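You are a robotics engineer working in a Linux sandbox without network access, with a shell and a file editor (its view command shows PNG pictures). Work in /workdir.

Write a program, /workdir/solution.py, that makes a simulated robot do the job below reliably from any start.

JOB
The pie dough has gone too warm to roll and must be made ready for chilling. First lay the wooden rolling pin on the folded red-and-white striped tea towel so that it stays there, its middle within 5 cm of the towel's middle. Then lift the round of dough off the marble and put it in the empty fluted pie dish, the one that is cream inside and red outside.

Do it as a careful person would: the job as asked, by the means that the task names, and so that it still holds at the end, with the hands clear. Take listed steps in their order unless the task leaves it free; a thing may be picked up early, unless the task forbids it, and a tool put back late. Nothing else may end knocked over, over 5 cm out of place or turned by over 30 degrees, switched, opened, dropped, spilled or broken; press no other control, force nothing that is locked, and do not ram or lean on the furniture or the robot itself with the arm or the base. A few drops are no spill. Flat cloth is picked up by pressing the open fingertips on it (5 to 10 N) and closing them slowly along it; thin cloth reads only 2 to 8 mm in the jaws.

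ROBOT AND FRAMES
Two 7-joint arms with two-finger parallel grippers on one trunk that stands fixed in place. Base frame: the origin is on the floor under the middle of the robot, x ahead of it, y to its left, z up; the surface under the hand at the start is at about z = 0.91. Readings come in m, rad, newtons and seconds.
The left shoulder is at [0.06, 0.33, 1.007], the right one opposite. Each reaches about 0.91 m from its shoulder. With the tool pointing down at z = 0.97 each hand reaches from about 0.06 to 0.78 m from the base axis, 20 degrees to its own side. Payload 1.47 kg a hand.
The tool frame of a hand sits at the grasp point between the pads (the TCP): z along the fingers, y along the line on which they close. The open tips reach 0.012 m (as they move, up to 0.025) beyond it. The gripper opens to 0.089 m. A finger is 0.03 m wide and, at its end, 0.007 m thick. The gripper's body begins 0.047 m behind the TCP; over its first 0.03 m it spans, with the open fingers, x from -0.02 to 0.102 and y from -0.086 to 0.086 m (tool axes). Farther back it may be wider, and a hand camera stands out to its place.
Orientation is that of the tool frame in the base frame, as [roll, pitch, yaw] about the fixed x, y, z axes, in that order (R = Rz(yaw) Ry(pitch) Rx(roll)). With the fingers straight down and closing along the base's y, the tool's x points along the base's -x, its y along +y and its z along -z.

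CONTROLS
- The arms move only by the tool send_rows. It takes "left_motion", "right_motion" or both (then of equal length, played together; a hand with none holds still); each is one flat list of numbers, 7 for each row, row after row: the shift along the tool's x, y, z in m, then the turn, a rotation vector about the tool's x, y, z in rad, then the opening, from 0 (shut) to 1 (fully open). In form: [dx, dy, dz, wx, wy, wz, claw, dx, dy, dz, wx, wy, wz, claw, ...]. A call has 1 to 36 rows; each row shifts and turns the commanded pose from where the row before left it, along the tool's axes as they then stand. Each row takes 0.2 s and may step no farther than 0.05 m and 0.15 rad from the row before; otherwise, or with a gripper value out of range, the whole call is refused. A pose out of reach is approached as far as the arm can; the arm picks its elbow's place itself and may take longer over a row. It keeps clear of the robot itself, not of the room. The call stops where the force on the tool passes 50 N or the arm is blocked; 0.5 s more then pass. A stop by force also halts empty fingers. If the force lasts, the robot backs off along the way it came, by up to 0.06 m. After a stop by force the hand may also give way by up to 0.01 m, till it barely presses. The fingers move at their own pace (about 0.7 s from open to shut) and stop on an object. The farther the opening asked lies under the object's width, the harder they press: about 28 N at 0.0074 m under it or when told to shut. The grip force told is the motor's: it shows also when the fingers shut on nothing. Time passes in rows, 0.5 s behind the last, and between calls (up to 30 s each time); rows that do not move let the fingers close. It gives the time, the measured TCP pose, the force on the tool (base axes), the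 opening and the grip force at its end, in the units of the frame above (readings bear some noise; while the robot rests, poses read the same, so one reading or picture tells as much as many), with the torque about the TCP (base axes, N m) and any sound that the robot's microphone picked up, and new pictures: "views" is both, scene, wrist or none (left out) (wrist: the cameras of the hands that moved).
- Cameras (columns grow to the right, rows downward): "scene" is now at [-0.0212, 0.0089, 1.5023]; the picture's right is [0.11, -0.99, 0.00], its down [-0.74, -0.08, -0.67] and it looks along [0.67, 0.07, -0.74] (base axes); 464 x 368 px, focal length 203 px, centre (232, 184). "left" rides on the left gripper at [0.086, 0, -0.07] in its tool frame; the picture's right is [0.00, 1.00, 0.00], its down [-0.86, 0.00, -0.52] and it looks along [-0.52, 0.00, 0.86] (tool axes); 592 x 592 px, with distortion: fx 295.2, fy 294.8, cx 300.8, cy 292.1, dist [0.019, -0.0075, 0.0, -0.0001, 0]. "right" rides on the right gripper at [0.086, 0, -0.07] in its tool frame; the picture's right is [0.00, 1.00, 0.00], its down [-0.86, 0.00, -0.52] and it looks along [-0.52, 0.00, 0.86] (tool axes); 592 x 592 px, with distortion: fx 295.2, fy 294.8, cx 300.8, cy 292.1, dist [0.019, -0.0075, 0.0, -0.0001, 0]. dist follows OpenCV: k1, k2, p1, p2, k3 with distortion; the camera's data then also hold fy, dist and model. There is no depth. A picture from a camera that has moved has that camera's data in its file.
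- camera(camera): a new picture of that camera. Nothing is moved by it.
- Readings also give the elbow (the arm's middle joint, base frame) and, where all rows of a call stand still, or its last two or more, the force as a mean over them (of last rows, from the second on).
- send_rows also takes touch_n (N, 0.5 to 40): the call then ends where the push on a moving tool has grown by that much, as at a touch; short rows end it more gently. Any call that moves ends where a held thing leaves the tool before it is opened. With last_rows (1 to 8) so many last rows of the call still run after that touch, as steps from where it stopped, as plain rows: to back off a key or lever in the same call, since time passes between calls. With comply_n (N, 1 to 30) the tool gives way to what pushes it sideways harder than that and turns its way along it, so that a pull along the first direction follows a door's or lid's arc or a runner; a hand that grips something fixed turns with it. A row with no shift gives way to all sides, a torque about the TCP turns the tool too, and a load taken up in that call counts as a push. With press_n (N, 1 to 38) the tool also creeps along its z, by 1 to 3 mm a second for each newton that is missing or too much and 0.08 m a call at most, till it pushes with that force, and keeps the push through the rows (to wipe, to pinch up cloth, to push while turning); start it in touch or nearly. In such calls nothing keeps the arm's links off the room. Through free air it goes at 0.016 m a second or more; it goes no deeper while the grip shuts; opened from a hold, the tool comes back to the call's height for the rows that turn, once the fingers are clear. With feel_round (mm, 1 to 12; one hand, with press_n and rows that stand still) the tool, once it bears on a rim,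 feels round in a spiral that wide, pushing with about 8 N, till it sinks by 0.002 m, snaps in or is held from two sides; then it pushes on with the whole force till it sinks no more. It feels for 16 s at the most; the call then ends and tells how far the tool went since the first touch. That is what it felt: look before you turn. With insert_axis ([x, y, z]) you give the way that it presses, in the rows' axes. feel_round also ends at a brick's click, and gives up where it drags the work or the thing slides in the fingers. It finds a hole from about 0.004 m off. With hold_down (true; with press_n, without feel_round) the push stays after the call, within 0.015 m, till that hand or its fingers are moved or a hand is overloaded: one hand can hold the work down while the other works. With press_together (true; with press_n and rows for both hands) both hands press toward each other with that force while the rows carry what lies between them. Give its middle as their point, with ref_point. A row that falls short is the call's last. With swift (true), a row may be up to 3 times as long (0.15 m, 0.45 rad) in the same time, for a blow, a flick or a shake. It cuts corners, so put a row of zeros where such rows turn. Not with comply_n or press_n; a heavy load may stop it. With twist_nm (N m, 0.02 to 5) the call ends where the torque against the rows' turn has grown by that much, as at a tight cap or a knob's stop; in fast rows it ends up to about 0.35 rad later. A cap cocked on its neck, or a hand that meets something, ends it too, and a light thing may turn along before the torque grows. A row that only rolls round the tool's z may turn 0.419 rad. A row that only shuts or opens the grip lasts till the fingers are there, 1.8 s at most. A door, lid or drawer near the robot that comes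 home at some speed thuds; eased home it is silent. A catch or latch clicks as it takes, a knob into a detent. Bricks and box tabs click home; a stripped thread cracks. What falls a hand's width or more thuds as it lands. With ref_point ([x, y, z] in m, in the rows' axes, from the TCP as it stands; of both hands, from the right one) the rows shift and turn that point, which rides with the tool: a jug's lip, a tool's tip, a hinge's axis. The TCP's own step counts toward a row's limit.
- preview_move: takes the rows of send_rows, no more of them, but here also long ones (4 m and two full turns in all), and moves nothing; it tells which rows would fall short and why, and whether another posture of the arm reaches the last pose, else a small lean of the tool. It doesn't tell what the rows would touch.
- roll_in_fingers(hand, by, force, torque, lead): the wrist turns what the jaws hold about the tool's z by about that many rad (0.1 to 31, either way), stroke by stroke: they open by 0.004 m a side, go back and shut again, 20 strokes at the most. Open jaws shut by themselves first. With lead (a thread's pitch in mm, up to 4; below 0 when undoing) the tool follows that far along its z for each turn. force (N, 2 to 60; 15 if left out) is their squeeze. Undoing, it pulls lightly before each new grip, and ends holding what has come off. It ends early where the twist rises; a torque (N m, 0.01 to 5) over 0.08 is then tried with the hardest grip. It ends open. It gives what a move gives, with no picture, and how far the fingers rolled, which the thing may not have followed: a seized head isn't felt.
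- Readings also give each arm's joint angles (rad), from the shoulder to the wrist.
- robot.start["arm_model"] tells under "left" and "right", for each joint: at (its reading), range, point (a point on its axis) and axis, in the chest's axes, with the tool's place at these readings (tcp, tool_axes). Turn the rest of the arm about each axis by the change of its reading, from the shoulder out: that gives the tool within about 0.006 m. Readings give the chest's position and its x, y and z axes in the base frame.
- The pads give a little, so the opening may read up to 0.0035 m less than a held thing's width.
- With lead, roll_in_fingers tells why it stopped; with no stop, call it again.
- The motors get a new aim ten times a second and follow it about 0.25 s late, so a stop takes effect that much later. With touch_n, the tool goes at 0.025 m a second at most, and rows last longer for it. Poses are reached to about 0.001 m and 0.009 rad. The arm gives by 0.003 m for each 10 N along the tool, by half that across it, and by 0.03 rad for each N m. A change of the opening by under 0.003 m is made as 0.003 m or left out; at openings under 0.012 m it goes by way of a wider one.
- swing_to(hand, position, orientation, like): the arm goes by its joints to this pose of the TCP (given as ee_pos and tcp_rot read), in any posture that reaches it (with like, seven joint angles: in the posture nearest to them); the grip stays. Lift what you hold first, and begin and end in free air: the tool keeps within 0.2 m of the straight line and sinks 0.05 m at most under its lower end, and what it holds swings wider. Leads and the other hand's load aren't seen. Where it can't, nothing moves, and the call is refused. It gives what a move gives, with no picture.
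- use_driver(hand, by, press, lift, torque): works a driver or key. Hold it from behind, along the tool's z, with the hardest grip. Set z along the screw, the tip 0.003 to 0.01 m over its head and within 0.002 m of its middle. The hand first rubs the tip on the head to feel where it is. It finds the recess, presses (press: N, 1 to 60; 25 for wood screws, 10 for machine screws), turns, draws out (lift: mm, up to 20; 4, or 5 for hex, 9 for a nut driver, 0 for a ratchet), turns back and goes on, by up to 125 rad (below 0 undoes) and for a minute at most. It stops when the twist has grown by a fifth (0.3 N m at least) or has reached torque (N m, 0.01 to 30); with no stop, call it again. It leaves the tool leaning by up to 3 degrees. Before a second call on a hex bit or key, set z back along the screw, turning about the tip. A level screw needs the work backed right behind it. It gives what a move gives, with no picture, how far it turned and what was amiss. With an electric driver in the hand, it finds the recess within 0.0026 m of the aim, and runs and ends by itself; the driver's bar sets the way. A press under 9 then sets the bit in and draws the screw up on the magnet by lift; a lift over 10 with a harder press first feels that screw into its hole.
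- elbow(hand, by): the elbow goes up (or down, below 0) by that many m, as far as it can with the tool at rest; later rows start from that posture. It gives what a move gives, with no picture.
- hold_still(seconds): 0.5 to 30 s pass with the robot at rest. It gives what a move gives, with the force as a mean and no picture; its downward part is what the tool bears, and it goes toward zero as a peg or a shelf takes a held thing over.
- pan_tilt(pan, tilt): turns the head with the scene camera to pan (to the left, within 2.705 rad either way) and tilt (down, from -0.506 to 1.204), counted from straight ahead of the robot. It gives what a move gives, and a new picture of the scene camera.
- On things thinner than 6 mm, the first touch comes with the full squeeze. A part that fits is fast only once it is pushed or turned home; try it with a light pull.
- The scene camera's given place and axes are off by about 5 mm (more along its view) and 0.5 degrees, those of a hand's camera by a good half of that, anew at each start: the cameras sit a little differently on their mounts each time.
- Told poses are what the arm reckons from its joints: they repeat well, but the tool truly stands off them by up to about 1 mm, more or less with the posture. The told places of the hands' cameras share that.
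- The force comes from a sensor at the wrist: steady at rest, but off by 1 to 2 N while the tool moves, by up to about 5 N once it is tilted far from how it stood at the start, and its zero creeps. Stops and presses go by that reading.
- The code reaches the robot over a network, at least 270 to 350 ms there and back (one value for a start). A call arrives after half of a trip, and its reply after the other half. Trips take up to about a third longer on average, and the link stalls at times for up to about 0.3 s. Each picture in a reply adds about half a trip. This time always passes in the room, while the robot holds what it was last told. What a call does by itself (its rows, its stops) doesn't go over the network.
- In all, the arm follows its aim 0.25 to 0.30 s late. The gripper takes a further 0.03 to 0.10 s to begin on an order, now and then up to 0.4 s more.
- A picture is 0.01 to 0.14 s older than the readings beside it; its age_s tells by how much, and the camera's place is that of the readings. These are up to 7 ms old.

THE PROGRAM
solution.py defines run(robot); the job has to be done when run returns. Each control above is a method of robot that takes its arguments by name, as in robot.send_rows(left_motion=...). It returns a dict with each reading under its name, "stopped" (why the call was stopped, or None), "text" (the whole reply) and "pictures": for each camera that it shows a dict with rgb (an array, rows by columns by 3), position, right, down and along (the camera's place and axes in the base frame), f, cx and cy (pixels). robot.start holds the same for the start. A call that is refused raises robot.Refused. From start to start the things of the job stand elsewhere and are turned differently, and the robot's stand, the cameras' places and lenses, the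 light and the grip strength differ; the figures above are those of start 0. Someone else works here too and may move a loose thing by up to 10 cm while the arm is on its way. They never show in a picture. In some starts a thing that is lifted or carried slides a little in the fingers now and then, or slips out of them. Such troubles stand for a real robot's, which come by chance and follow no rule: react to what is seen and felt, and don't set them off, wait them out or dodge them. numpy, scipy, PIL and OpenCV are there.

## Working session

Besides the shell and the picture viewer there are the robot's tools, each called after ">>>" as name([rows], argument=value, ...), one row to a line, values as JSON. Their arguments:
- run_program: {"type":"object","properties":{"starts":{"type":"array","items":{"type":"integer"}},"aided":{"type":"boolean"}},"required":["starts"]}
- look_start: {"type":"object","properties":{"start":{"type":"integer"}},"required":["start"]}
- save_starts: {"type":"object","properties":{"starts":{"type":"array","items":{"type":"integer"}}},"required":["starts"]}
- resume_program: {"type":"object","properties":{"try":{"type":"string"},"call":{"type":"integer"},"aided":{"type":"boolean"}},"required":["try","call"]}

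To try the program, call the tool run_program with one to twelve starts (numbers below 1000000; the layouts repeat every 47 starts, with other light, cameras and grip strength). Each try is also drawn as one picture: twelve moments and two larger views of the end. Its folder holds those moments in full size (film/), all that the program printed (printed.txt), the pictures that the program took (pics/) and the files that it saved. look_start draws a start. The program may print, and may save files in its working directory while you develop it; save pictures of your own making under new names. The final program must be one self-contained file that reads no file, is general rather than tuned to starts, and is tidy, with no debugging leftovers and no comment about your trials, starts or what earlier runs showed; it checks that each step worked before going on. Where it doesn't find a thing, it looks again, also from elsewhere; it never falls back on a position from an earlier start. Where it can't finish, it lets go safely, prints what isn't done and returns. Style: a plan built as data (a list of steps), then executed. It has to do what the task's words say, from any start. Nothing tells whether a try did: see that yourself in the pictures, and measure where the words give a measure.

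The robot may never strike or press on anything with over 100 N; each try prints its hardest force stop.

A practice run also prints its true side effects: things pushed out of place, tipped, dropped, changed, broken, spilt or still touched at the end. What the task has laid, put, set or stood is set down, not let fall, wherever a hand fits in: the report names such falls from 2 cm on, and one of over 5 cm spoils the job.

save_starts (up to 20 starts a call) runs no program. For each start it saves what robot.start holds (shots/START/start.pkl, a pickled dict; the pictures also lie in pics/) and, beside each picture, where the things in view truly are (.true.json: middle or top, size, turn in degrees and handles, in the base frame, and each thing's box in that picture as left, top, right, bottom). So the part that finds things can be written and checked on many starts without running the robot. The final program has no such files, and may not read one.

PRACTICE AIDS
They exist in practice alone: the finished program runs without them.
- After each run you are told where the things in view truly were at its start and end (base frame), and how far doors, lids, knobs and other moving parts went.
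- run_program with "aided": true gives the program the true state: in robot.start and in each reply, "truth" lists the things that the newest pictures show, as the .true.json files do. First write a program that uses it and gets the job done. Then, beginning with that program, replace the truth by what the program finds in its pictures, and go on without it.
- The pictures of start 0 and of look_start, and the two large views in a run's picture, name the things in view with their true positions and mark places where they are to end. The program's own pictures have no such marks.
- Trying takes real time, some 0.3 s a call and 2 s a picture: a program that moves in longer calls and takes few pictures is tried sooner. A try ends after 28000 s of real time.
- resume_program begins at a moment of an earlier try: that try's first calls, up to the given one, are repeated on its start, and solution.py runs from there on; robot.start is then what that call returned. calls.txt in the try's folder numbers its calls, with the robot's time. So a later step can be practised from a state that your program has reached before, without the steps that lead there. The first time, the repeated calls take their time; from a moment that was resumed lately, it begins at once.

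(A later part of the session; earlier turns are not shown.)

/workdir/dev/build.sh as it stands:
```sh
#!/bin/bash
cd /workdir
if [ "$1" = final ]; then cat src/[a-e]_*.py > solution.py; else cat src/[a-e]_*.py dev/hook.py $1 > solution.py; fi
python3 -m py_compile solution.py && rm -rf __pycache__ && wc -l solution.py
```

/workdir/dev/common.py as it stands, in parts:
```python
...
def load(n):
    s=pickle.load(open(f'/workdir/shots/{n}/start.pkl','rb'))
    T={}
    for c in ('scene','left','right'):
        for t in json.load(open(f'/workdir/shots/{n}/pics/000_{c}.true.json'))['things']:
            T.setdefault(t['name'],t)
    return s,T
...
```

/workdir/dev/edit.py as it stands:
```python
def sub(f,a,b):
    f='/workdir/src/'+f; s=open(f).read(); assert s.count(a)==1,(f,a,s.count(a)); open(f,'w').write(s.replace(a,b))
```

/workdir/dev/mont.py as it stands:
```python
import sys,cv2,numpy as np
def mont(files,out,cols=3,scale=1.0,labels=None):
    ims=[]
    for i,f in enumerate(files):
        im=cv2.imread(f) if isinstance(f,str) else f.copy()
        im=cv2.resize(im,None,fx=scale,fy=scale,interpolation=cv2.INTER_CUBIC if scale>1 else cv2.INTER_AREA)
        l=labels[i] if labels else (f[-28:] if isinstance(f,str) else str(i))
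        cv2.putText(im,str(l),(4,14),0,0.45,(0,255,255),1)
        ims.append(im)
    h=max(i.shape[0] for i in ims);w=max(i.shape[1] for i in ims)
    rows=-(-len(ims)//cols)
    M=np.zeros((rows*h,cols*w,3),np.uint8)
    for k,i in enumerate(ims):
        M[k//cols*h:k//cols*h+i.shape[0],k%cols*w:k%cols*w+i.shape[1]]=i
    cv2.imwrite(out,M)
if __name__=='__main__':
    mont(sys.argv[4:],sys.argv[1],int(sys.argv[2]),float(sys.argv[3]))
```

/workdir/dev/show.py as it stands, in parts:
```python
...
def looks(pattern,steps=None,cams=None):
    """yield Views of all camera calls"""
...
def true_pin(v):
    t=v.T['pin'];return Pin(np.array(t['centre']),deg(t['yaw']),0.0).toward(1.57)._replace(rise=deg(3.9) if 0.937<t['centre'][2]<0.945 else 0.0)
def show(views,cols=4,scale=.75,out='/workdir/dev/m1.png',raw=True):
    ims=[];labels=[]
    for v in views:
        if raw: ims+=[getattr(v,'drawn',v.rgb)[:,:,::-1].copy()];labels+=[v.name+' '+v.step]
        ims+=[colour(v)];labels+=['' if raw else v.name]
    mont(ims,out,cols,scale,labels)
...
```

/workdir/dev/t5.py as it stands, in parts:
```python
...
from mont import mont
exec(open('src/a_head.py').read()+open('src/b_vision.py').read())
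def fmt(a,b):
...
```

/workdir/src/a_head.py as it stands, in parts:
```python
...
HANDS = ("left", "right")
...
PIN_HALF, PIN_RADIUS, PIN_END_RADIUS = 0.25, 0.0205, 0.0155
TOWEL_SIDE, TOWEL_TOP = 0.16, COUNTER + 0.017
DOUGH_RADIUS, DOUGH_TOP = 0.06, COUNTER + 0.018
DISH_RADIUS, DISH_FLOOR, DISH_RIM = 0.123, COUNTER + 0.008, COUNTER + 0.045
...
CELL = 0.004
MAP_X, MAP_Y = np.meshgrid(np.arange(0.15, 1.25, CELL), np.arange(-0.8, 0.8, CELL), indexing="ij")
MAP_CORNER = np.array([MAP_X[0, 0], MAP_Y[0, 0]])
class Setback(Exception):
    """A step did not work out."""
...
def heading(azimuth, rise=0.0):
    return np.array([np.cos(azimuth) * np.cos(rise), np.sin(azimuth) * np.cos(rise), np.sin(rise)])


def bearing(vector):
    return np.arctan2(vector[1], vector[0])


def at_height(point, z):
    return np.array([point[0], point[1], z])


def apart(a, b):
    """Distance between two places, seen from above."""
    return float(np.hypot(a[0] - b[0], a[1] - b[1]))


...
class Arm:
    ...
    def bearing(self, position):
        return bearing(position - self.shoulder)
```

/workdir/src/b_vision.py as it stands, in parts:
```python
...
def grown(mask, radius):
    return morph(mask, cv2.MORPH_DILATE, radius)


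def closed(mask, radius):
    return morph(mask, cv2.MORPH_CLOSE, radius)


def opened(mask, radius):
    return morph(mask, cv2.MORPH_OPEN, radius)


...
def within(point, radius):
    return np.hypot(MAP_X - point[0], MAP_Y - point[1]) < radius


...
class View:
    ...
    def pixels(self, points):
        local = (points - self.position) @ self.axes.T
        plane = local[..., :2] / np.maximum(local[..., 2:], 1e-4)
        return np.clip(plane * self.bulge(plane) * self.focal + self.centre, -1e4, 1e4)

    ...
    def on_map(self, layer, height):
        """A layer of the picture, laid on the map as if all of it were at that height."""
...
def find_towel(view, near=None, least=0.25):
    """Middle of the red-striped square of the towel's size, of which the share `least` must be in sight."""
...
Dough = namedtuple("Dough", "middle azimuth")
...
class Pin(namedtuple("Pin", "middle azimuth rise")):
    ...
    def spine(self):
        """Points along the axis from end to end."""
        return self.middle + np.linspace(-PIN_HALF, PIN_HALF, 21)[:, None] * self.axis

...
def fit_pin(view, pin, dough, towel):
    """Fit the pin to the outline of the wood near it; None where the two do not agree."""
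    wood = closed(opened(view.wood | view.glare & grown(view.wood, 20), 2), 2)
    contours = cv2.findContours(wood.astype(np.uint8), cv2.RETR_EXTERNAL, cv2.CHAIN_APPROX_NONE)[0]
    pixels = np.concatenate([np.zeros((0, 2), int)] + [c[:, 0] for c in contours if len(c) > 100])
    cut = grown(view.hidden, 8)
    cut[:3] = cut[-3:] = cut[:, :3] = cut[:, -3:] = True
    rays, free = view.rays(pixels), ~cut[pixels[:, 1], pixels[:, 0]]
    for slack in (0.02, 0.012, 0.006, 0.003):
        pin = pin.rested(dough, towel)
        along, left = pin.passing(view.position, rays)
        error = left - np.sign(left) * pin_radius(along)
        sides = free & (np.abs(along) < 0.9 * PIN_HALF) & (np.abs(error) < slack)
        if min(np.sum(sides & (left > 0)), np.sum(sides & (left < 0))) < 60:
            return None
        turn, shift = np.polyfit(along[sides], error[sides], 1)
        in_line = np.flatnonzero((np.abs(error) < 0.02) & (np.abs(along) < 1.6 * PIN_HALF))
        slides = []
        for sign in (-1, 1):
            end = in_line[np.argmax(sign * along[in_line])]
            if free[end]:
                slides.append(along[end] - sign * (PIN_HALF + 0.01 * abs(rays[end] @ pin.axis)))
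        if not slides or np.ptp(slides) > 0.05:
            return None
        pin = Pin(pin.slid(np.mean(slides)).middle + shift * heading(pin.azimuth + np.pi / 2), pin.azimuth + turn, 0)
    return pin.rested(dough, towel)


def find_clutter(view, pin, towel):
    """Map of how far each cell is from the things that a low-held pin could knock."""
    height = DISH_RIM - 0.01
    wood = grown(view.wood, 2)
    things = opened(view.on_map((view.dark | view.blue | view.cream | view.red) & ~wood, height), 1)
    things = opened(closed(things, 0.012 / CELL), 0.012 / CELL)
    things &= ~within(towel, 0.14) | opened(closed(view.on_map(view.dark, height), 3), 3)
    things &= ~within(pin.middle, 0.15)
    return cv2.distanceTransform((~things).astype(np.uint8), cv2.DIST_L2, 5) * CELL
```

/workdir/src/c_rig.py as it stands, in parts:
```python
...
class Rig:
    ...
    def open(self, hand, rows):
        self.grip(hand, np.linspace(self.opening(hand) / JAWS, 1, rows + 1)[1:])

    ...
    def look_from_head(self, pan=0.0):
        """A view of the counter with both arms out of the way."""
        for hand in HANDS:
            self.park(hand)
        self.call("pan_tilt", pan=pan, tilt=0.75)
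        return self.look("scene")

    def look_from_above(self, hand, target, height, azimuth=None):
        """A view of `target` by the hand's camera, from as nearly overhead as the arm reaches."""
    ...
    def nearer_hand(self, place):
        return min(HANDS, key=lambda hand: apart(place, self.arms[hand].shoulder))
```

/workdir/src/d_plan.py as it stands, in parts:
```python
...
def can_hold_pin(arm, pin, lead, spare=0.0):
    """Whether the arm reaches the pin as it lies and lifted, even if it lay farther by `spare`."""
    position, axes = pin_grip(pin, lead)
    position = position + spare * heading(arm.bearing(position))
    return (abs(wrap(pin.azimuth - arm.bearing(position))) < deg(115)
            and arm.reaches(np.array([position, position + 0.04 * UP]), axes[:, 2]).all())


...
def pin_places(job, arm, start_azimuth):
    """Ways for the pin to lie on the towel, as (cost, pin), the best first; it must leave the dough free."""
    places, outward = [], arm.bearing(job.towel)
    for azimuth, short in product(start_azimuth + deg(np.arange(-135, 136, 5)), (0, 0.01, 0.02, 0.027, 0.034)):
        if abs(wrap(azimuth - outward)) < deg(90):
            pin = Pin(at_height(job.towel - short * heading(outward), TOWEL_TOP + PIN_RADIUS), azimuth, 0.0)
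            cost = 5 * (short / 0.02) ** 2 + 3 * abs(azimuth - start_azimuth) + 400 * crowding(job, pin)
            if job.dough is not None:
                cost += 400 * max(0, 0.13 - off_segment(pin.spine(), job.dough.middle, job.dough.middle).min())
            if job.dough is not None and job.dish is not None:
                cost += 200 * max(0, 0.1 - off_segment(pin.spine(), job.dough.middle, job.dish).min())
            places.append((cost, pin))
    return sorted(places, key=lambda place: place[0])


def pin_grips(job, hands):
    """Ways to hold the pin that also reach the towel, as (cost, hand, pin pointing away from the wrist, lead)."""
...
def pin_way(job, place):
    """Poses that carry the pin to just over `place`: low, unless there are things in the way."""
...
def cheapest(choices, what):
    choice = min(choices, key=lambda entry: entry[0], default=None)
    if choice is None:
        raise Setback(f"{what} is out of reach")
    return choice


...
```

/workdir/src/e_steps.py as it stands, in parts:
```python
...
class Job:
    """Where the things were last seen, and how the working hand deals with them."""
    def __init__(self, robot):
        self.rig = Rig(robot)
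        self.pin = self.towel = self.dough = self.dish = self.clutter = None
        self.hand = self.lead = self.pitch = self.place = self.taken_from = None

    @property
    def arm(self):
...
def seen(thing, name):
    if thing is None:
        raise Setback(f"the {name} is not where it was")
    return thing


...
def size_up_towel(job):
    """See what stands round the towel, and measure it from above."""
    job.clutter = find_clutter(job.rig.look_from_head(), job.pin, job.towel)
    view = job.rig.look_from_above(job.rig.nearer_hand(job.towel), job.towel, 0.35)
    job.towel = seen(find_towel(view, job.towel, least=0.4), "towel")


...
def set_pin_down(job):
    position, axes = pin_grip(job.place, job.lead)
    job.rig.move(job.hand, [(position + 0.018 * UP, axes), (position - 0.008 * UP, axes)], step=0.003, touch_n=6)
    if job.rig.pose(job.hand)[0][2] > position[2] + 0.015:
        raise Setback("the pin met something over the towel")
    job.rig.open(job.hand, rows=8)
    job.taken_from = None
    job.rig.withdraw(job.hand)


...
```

```bash
cd /workdir && python3 dev/sum.py '031*' | grep -v Setback | cut -c1-170; echo; sed -n 3,24p runs/031_start59/debug.txt | sed -E 's/ e1\.[0-9]+ q\[[^]]*\]//; s/\| dough.*\| lead/| lead/' | cut -c1-170; echo; sed -n '15,34p' runs/031_start64/debug.txt | sed -E 's/ e1\.[0-9]+ q\[[^]]*\]//; s/\| dough.*\| lead/| lead/' | cut -c1-170; cd dev; python3 - <<'E'
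from show import *
a=[v for v in looks('031_start59') if v.step in('size_up_towel','carry_pin')][:3]
b=[v for v in looks('031_start64') if v.step in('pin_is_laid',)][:2]
for v in a[:1]:
    cl=find_clutter(v,true_pin(v),v.C['towel']); v.drawn=v.rgb.copy()
    for p in np.c_[MAP_X[cl==0],MAP_Y[cl==0]][::3]:
        x,y=v.pixels(np.r_[p,0.945]).astype(int)
        if 0<=x<464 and 0<=y<368: v.drawn[y,x]=(255,0,255)
show(a+b,4,0.72)
E
```

```text
031_start28   calls 49 pin  4 dough  3 top 0.973 grip 8.4/28 8.4/15 7.6/13 7.2/11 7.2/11 elbow 1.16
031_start29   calls 51 pin  7 dough 10 top 0.975 grip 9.7/22 8.4/15 7.6/12 7.1/12 7.1/11 elbow 1.12
031_start53   calls 49 pin  4 dough  2 top 0.974 grip 12.8/14 10.0/12 8.4/10 8.0/9 8.0/8 elbow 1.12
031_start59   calls 90 pin 276 dough 486 top 0.927 grip  elbow 1.15
      Not done: lay the rolling pin on the tea towel; put the dough in the pie dish; make sure that the pin has stayed on the towel.
031_start64   calls 39 pin  1 dough 429 top 0.928 grip  elbow 1.12
      Not done: lay the rolling pin on the tea towel; put the dough in the pie dish; make sure that the pin has stayed on the towel.
031_start68   calls 51 pin  4 dough 10 top 0.975 grip 11.6/16 8.8/15 7.7/13 7.1/12 7.1/11 elbow 1.12
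031_start70   calls 51 pin  4 dough  4 top 0.976 grip 13.3/13 9.6/14 8.1/12 7.5/11 7.3/10 elbow 1.12
031_start74   calls 49 pin  4 dough  2 top 0.973 grip 9.6/21 8.7/15 7.5/12 7.2/11 6.9/11 elbow 1.17

survey@4 [0.7s] pin [ 3  4 -2] az84.0 r0.0 (-91 z[0.905, 0.979]) | towel [-14   3] | lead None
pin_is_laid@4 [0.0s] pin [ 3  4 -2] az84.0 r0.0 (-91 z[0.905, 0.979]) | towel [-14   3] | lead None
    7 t 13.4 swing r p[ 0.8   -0.318  1.171] F[-0.5 -0.6 -0.2] w0.0887 g0.0 
size_up_towel@8 [0.3s] pin [ 3  4 -2] az84.0 r0.0 (-91 z[0.905, 0.979]) | towel [4 5] | lead None
    9 t 16.4 swing r p[ 0.582 -0.173  1.235] F[-0.3 -0.3 -0.4] w0.0887 g0.0 
size_up_pin@10 [0.6s] pin [4 4 0] az88.5 r3.8 (-91 z[0.905, 0.979]) | towel [4 5] | lead 0.03
   11 t 21.1 send_ r p[ 0.617 -0.218  1.048] F[-0.5 -0.5 -0.4] w0.0887 g0.2 
   13 t 23.2 send_ r p[ 0.61  -0.218  0.988] F[-0.3 -0.6 -0.3] w0.0887 g0.0 
   14 t 27.7 send_ r p[ 0.61  -0.216  0.947] F[-0.5 -0.8  1.2] w0.0887 g0.1 stopped in row 15 (right hand): the force on the tool changed by as much as was asked; the
reach_for_pin@14 [0.1s] pin [-3  4  1] az88.6 r3.9 (-91 z[0.905, 0.977]) | towel [4 5] | lead 0.03
   15 t 30.4 send_ r p[ 0.61  -0.216  0.947] F[-0.1 -0.6  0.1] w0.0412 g26.4 
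   16 t 32.3 send_ r p[ 0.61  -0.217  0.985] F[-0.1 -0.4 -4.2] w0.0412 g25.9 
lift_pin@16 [0.0s] pin [1 4 0] az88.6 r2.0 (-91 z[0.949, 1.008]) | towel [4 5] | lead 0.03
   17 t 35.9 send_ r p[ 0.828 -0.349  0.984] F[ 0.2 -1.1 -4.6] w0.0412 g26.0 
carry_pin@18 [0.2s] pin [  4   5 -28] az53.6 r0.0 (-127 z[0.948, 1.004]) | towel [4 5] | lead 0.03
   19 t 39.0 send_ r p[ 0.827 -0.349  0.973] F[ 0.6 -1.  -2.2] w0.0412 g25.8 stopped in row 7 (right hand): the force on the tool changed by as much as was asked; the 
set_pin_down@19 [0.0s] pin [  4   5 -16] az53.6 r0.0 (-126 z[0.935, 0.993]) | towel [4 5] | lead 0.03
Setback while trying to lay the rolling pin on the tea towel: the pin met something over the towel.
   20 t 42.3 send_ r p[ 0.61  -0.215  0.987] F[ 0.1 -0.6 -4.3] w0.0412 g25.9 
   21 t 45.1 send_ r p[ 0.611 -0.217  0.95 ] F[-0.6 -0.3 -4.1] w0.0412 g25.5 
   22 t 48.0 send_ r p[ 0.611 -0.216  0.95 ] F[-0.4 -0.4 -0.3] w0.0884 g0.0 
   23 t 49.9 send_ r p[ 0.61 -0.24  1.08] F[-0.3 -0.7 -0.6] w0.0884 g0.1 

   17 t 36.1 send_ l p[ 0.613 -0.14   0.984] F[-0.6  0.7 -4.7] w0.0412 g21.4 
lift_pin@17 [0.0s] pin [0 2 0] az-90.6 r2.0 (-91 z[0.949, 1.007]) | towel [-1  1] | lead 0.03
   18 t 40.4 send_ l p[0.841 0.006 0.985] F[-1.   0.5 -4.9] w0.0409 g21.4 
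carry_pin@19 [0.2s] pin [ -1   2 -18] az-50.6 r0.0 (-51 z[0.928, 1.003]) | towel [-1  1] | lead 0.03
   20 t 44.0 send_ l p[0.84  0.007 0.964] F[-0.6  0.6 -1.7] w0.0409 g21.3 stopped in row 11 (left hand): the force on the tool changed by as much as was asked; the 
   21 t 49.1 send_ l p[0.84  0.007 0.963] F[-1.2  0.6 -0.1] w0.0887 g0.1 
   22 t 51.1 send_ l p[0.826 0.024 1.08 ] F[-1.   0.4 -0.3] w0.0887 g0.2 
set_pin_down@22 [0.0s] pin [-1  1  1] az-50.6 r0.0 (-51 z[0.925, 0.97]) | towel [-2  2] | lead 0.03
   23 t 54.3 swing l p[0.301 0.549 1.249] F[ 0.2  0.6 -0.5] w0.0887 g0.1 
   24 t 57.3 swing r p[ 0.766 -0.066  1.238] F[0.1 0.  0.1] w0.0887 g0.0 
pin_is_laid@25 [0.5s] pin [-1  1  1] az-50.6 r0.0 (-51 z[0.925, 0.97]) | towel [-2  2] | lead 0.03
Setback while trying to lay the rolling pin on the tea towel: the pin is not where it was.
   26 t 60.5 swing r p[ 0.298 -0.552  1.251] F[-0.2  0.2  0.5] w0.0887 g0.1 
survey@28 [0.7s] pin [ 8  2 -7] az132.0 r0.0 (-51 z[0.925, 0.97]) | towel [-16   1] | lead 0.03
   29 t 65.5 swing r p[ 0.759 -0.068  1.23 ] F[ 0.2 -0.2 -0.1] w0.0887 g0.1 
pin_is_laid@30 [0.5s] pin [ 8  2 -7] az132.0 r0.0 (-51 z[0.925, 0.97]) | towel [-16   1] | lead 0.03
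Setback while trying to lay the rolling pin on the tea towel: the pin is not where it was.
   31 t 68.1 swing r p[ 0.666 -0.208  1.226] F[0.3 0.1 0.1] w0.0887 g0.1 
survey@32 [0.7s] pin [ 3  7 -7] az128.0 r0.0 (-51 z[0.925, 0.97]) | towel [-2 -2] | lead 0.03
   33 t 71.1 swing r p[ 0.769 -0.06   1.231] F[ 0.2  0.1 -0.2] w0.0887 g0.0 
```

View /workdir/dev/m1.png

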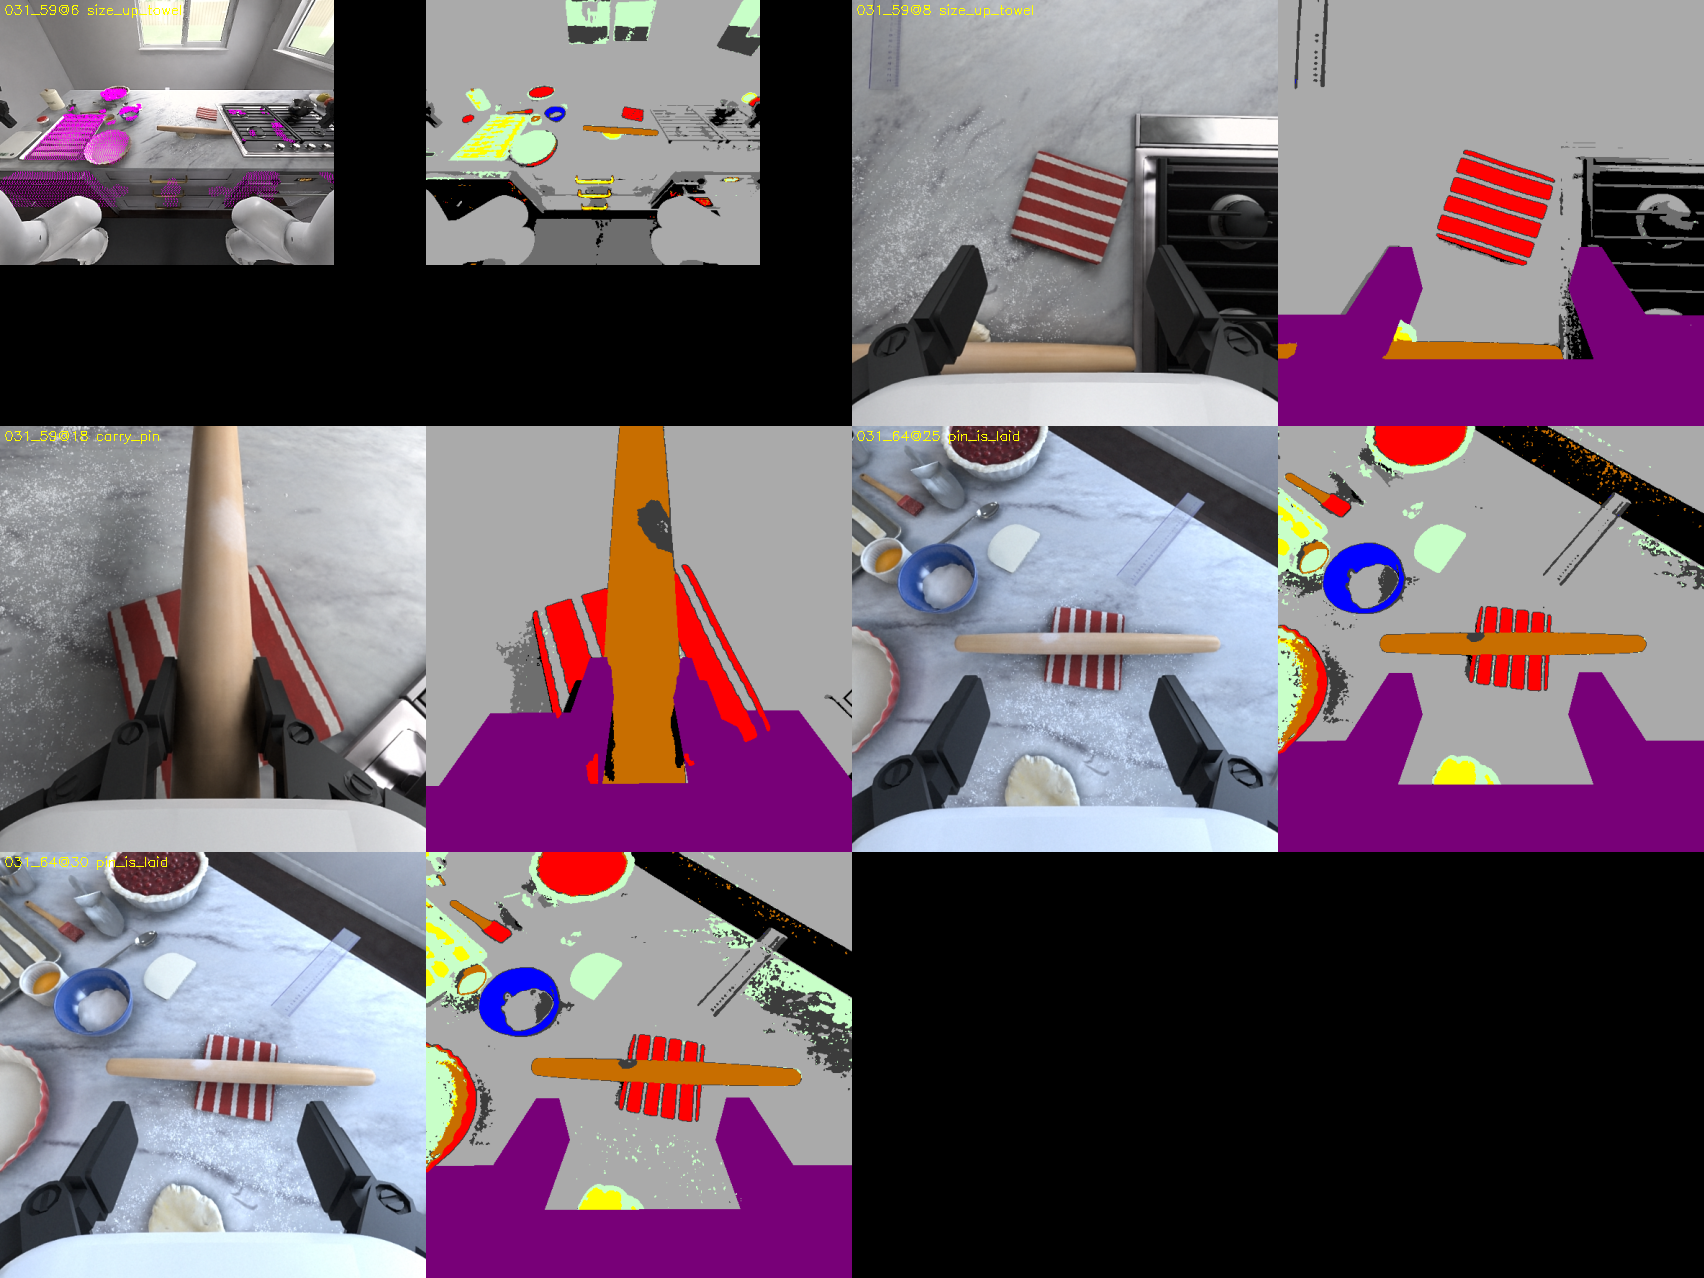

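```bash
cd /workdir/dev && python3 - <<'E'
from edit import sub
sub('b_vision.py','''    pixels = np.concatenate([np.zeros((0, 2), int)] + [c[:, 0] for c in contours if len(c) > 100])
''','''    if not contours:
        return None
    pixels = np.concatenate(contours)[:, 0]
    pieces = np.repeat(np.arange(len(contours)), [len(contour) for contour in contours])
''')
sub('b_vision.py','''        in_line = np.flatnonzero((np.abs(error) < 0.02) & (np.abs(along) < 1.6 * PIN_HALF))
''','''        of_pin = np.bincount(pieces, weights=sides)[pieces] >= 30
        in_line = np.flatnonzero(of_pin & (np.abs(error) < 0.02) & (np.abs(along) < 1.6 * PIN_HALF))
''')
sub('b_vision.py','''        sides = free & (np.abs(along) < 0.9 * PIN_HALF) & (np.abs(error) < slack)
''','''        sides = free & (np.abs(along) < 0.9 * PIN_HALF) & (np.abs(error) < slack)
        sides &= np.bincount(pieces, weights=sides)[pieces] >= 50
''')
sub('b_vision.py','''        of_pin = np.bincount(pieces, weights=sides)[pieces] >= 30
        in_line = np.flatnonzero(of_pin & (np.abs(error) < 0.02)''','''        in_line = np.flatnonzero(np.isin(pieces, pieces[sides]) & (np.abs(error) < 0.02)''')
s=open('/workdir/src/b_vision.py').read()
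i=s.index('def find_clutter')
s=s[:i]+'''def find_clutter(view, pin, towel):
    """Map of how far each cell is from the things that a low-held pin could knock: coloured ones, and the hob."""
    height = DISH_RIM - 0.01
    coloured = (view.blue | view.cream | view.red) & ~grown(view.wood | view.hidden, 2)
    coloured = opened(closed(opened(view.on_map(coloured, height), 1), 0.012 / CELL), 0.012 / CELL)
    gloomy = view.on_map(view.dim & ~grown(view.wood | view.red | view.hidden, 3), height)
    gloomy = opened(closed(gloomy, 0.024 / CELL), 0.028 / CELL)
    things = coloured & ~within(towel, 0.14) & ~within(pin.middle, 0.15) | gloomy & ~within(towel, 0.1)
    return cv2.distanceTransform((~things).astype(np.uint8), cv2.DIST_L2, 5) * CELL
'''
open('/workdir/src/b_vision.py','w').write(s)
E
cat > t11.py <<'E'
from show import *
import itertools
ims=[];labels=[]
for run,vs in itertools.groupby(looks(sys.argv[1],['size_up_towel']),key=lambda v:v.run):
    vs=list(vs)[:2]
    if len(vs)<2: continue
    v=vs[1]; T=v.C['towel']; P=true_pin(v)
    lay=lambda v:np.dstack([v.on_map(v.rgb[...,k].astype(np.float32),0.93) for k in (2,1,0)])
    im=lay(vs[0]); m=v.on_map(~v.hidden,0.93); im[m]=lay(v)[m]; im=im.astype(np.uint8).copy()
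    for w,c in zip(vs,((255,0,255),(0,255,0))):
        cl=find_clutter(w,P,T)==0
        cv2.drawContours(im,cv2.findContours(cl.astype(np.uint8),cv2.RETR_LIST,cv2.CHAIN_APPROX_NONE)[0],-1,c,1)
    ims.append(im[40:260,40:340][::-1,::-1].copy());labels.append(run)
mont(ims,'m1.png',6,1.0,labels)
E
python3 t11.py '017*,023*,025*,030*,031*'; python3 t8.py '023*,030*,031*' | grep "pin " | cut -c1-200
```

```text
carry_pin towel        n 21 mean [-7. -2.] max [14. 12.] score 0.29..0.39 
pin_is_laid pin        n 35 mean [1. 1.] max [6. 7.] score 0.77..0.84 
reach_for_pin az,rise  n 21 mean [0. 4.] max [0.9 4. ] score 0.00..0.00 
reach_for_pin pin      n 21 mean [-1.  5.] max [ 3. 11.] score 0.00..0.00 023_11@12[ -2 -14](0.00) 023_14@12[  2 -13](0.00) 031_53@12[-3 16](0.00)
scene0 pin             n 40 mean [4. 6.] max [15. 13.] score 0.89..0.94 
scene1 pin             n 18 mean [18.  1.] max [34. 10.] score 0.87..0.91 
scene2 pin             n 15 mean [19.  1.] max [34. 10.] score 0.87..0.90 
size_up_pin az,rise    n 21 mean [0. 4.] max [0.7 3.8] score 0.00..0.00 
size_up_pin dough      n 21 mean [1. 0.] max [4. 5.] score 0.42..0.62 
size_up_pin pin        n 21 mean [1. 1.] max [4. 4.] score 0.94..0.96 
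```

View /workdir/dev/m1.png

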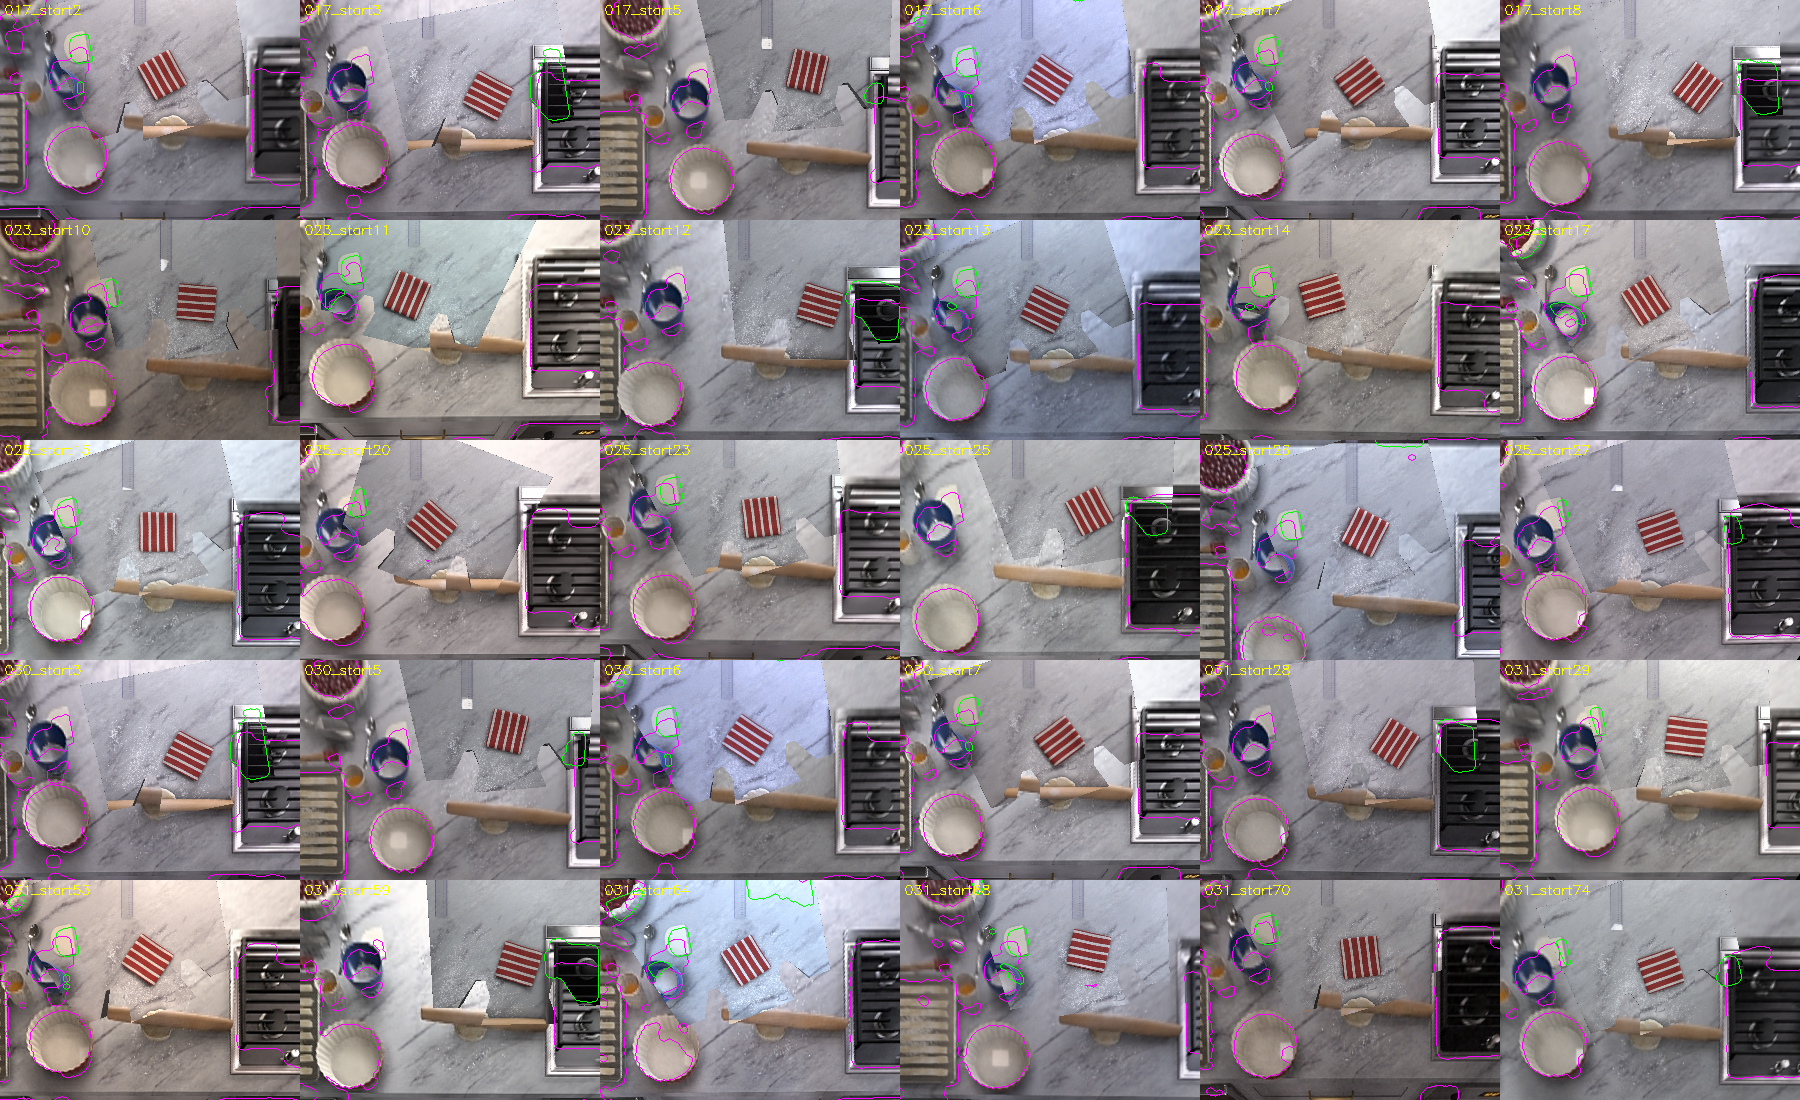

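```bash
cd /workdir/dev && python3 - <<'E'
from edit import sub
sub('e_steps.py','''    """See what stands round the towel, and measure it from above."""
    job.clutter = find_clutter(job.rig.look_from_head(), job.pin, job.towel)
    view = job.rig.look_from_above(job.rig.nearer_hand(job.towel), job.towel, 0.35)
    job.towel = seen(find_towel(view, job.towel, least=0.4), "towel")
''','''    """Measure the towel from above, and see what stands round it."""
    views = job.rig.look_from_head(), job.rig.look_from_above(job.rig.nearer_hand(job.towel), job.towel, 0.35)
    job.towel = seen(find_towel(views[1], job.towel, least=0.4), "towel")
    job.clutter = np.minimum(*(find_clutter(view, job.pin, job.towel) for view in views))
''')
sub('e_steps.py','''        raise Setback("the pin met something over the towel")
''','''        job.blocked.append(job.place.azimuth)
        raise Setback("the pin met something over the towel")
''')
sub('e_steps.py','''        self.hand = self.lead = self.pitch = self.place = self.taken_from = None
''','''        self.hand = self.lead = self.pitch = self.place = self.taken_from = None
        self.blocked = []  # directions in which the pin would not go down on the towel
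''')
sub('d_plan.py','''            if job.dough is not None:
                cost += 400''','''            cost += sum(200 * max(0, 0.35 - abs(np.sin(azimuth - blocked))) for blocked in job.blocked)
            if job.dough is not None:
                cost += 400''')
E
cat > t12.py <<'E'
from show import *
import itertools, pickle, types
S0=pickle.load(open(glob.glob('/workdir/shots/*/start.pkl')[0],'rb'))
ims=[];labels=[];seen_=set()
for run,vs in itertools.groupby(looks(sys.argv[1],['size_up_towel']),key=lambda v:v.run):
    vs=list(vs)[:2]
    if len(vs)<2: continue
    v=vs[1]; T=at_height(v.C['towel'],TOWEL_TOP); P=true_pin(v)
    job=Job(types.SimpleNamespace(start=S0)); job.pin=P; job.towel=T; job.dish=at_height(v.C['dish'],DISH_FLOOR); job.dough=Dough(at_height(v.C['dough'],DOUGH_TOP),1.57)
    job.clutter=np.minimum(*(find_clutter(w,P,T) for w in vs))
    c,job.hand,job.pin,job.lead=cheapest(pin_grips(job,HANDS),'x')
    place=cheapest((e for e in pin_places(job,job.arm,job.pin.azimuth) if can_hold_pin(job.arm,e[1],job.lead)),'x')[1]
    way=pin_way(job,place)
    lay=lambda v:np.dstack([v.on_map(v.rgb[...,k].astype(np.float32),0.93) for k in (2,1,0)])
    im=lay(vs[0]).astype(np.uint8).copy()
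    px=lambda p:(int((p[1]-MAP_CORNER[1])/CELL),int((p[0]-MAP_CORNER[0])/CELL))
    for p,ax in way:
        h=heading(bearing(ax[:,0])); m=p+h*(job.lead+0.002); cv2.line(im,px(m-h*.25),px(m+h*.25),(0,255,255) if p[2]<1.0 else (0,0,255),1)
    cv2.line(im,px(place.spine()[0]),px(place.spine()[-1]),(0,200,0),4)
    ims.append(im[40:260,40:340][::-1,::-1].copy());labels.append('%s %s%.0f c%.0f s%.0f'%(run.replace('start',''),job.hand[0],100*job.lead,c,1000*apart(place.middle,T)))
mont(ims,'m1.png',6,1.0,labels)
E
python3 t12.py '014*,017*,023*,024*,025*,031_start28,031_start29,031_start59'
```

```text
(no output)
```

View /workdir/dev/m1.png

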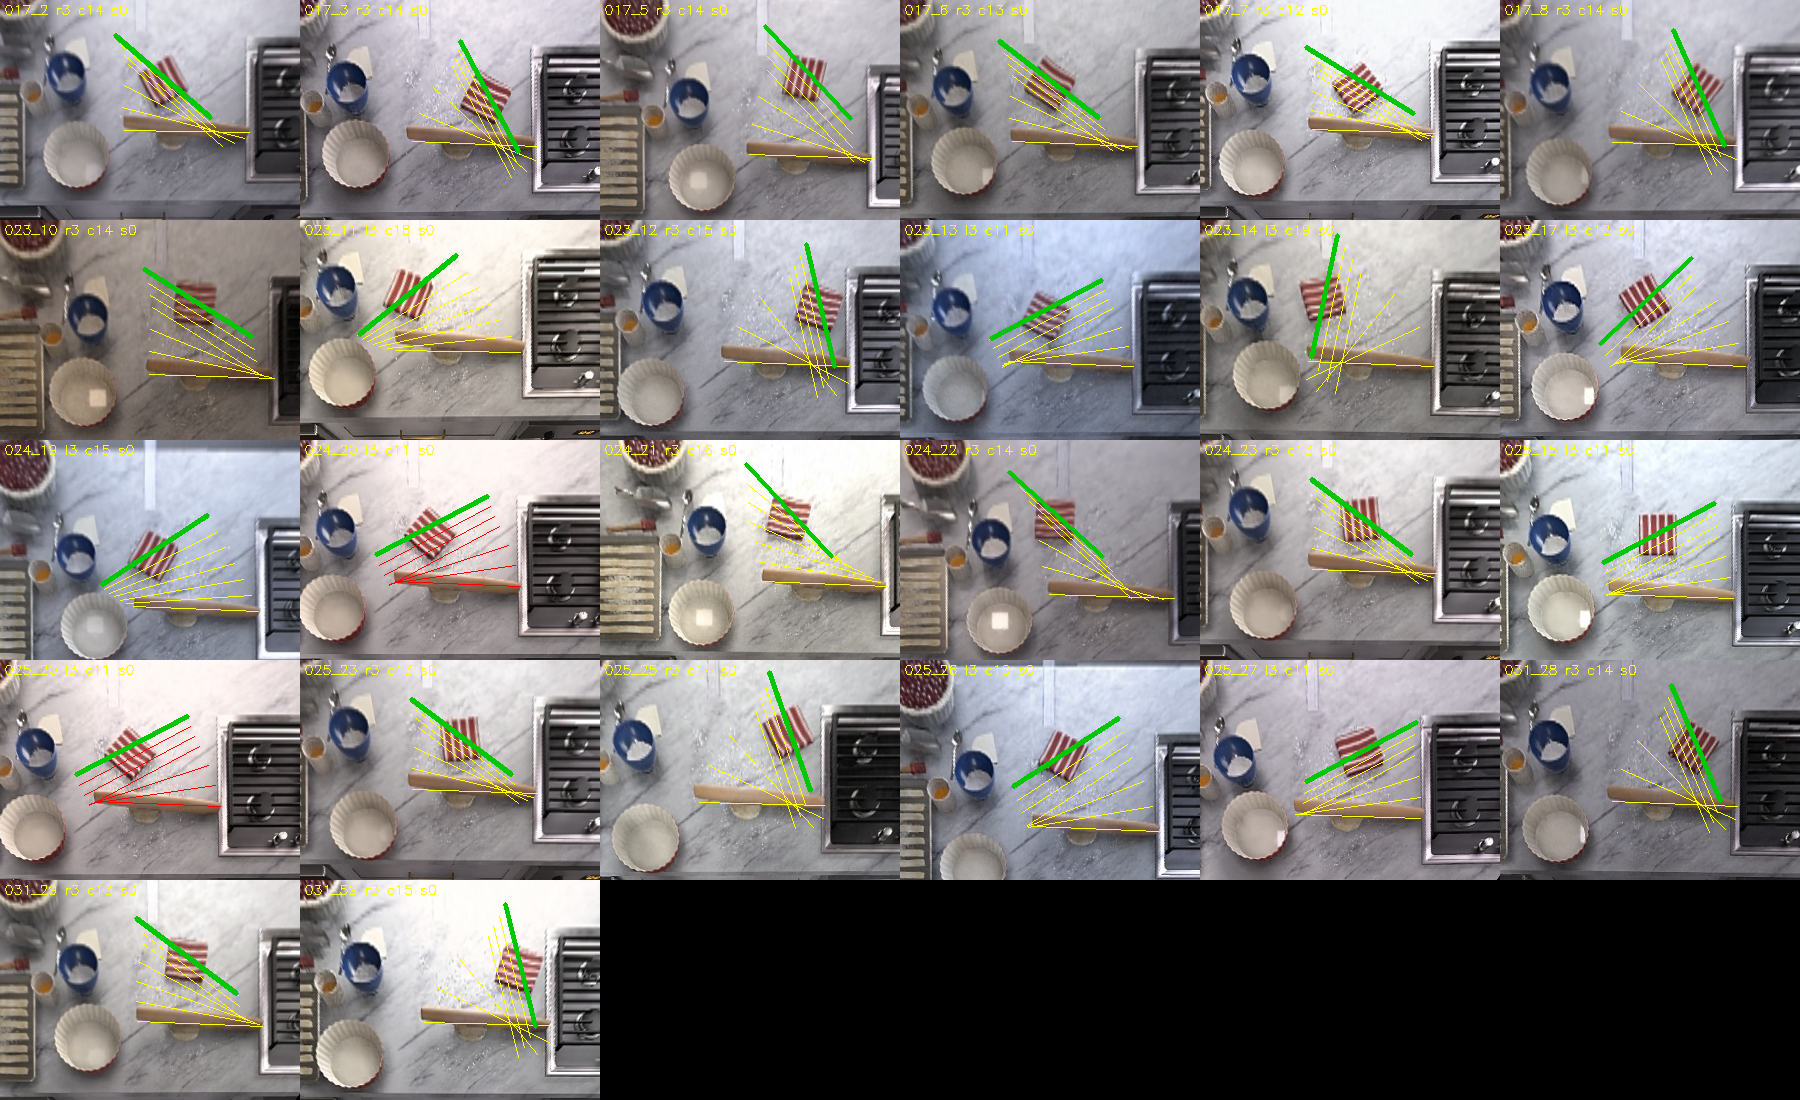

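```bash
cd /workdir/dev && python3 - <<'E'
from edit import sub
sub('b_vision.py','''def find_clutter(view, pin, towel):''','''def find_clutter(view, pin, towel, dish):''')
sub('b_vision.py','''    coloured = opened(closed(opened(view.on_map(coloured, height), 1), 0.012 / CELL), 0.012 / CELL)
''','''    coloured = closed(opened(view.on_map(coloured, height), 1), 0.012 / CELL)
''')
sub('b_vision.py','''    things = coloured & ~within(towel, 0.14) & ~within(pin.middle, 0.15) | gloomy & ~within(towel, 0.1)
''','''    things = opened(coloured & ~within(towel, 0.14) & ~within(pin.middle, 0.15), 0.012 / CELL)
    things |= gloomy & ~within(towel, 0.1)
    if dish is not None:
        things |= within(dish, DISH_RADIUS)
''')
sub('e_steps.py','find_clutter(view, job.pin, job.towel)','find_clutter(view, job.pin, job.towel, job.dish)')
E
sed -i 's/find_clutter(w,P,T)/find_clutter(w,P,T,v.C["dish"])/' t11.py t12.py; cd ..; grep -h "^carry_dough" runs/031_*/debug.txt | grep -oE "\(\[[^)]*\)" | tr '\n' ' '; dev/build.sh
```

```text
([0.483, 0.32, 1.006] top 1.057) ([0.51, 0.186, 1.005] top 1.059) ([0.524, 0.3, 1.004] top 1.058) ([0.475, 0.15, 1.005] top 1.060) ([0.487, 0.274, 1.004] top 1.061) ([0.5, 0.321, 1.007] top 1.059) 1102 solution.py
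```

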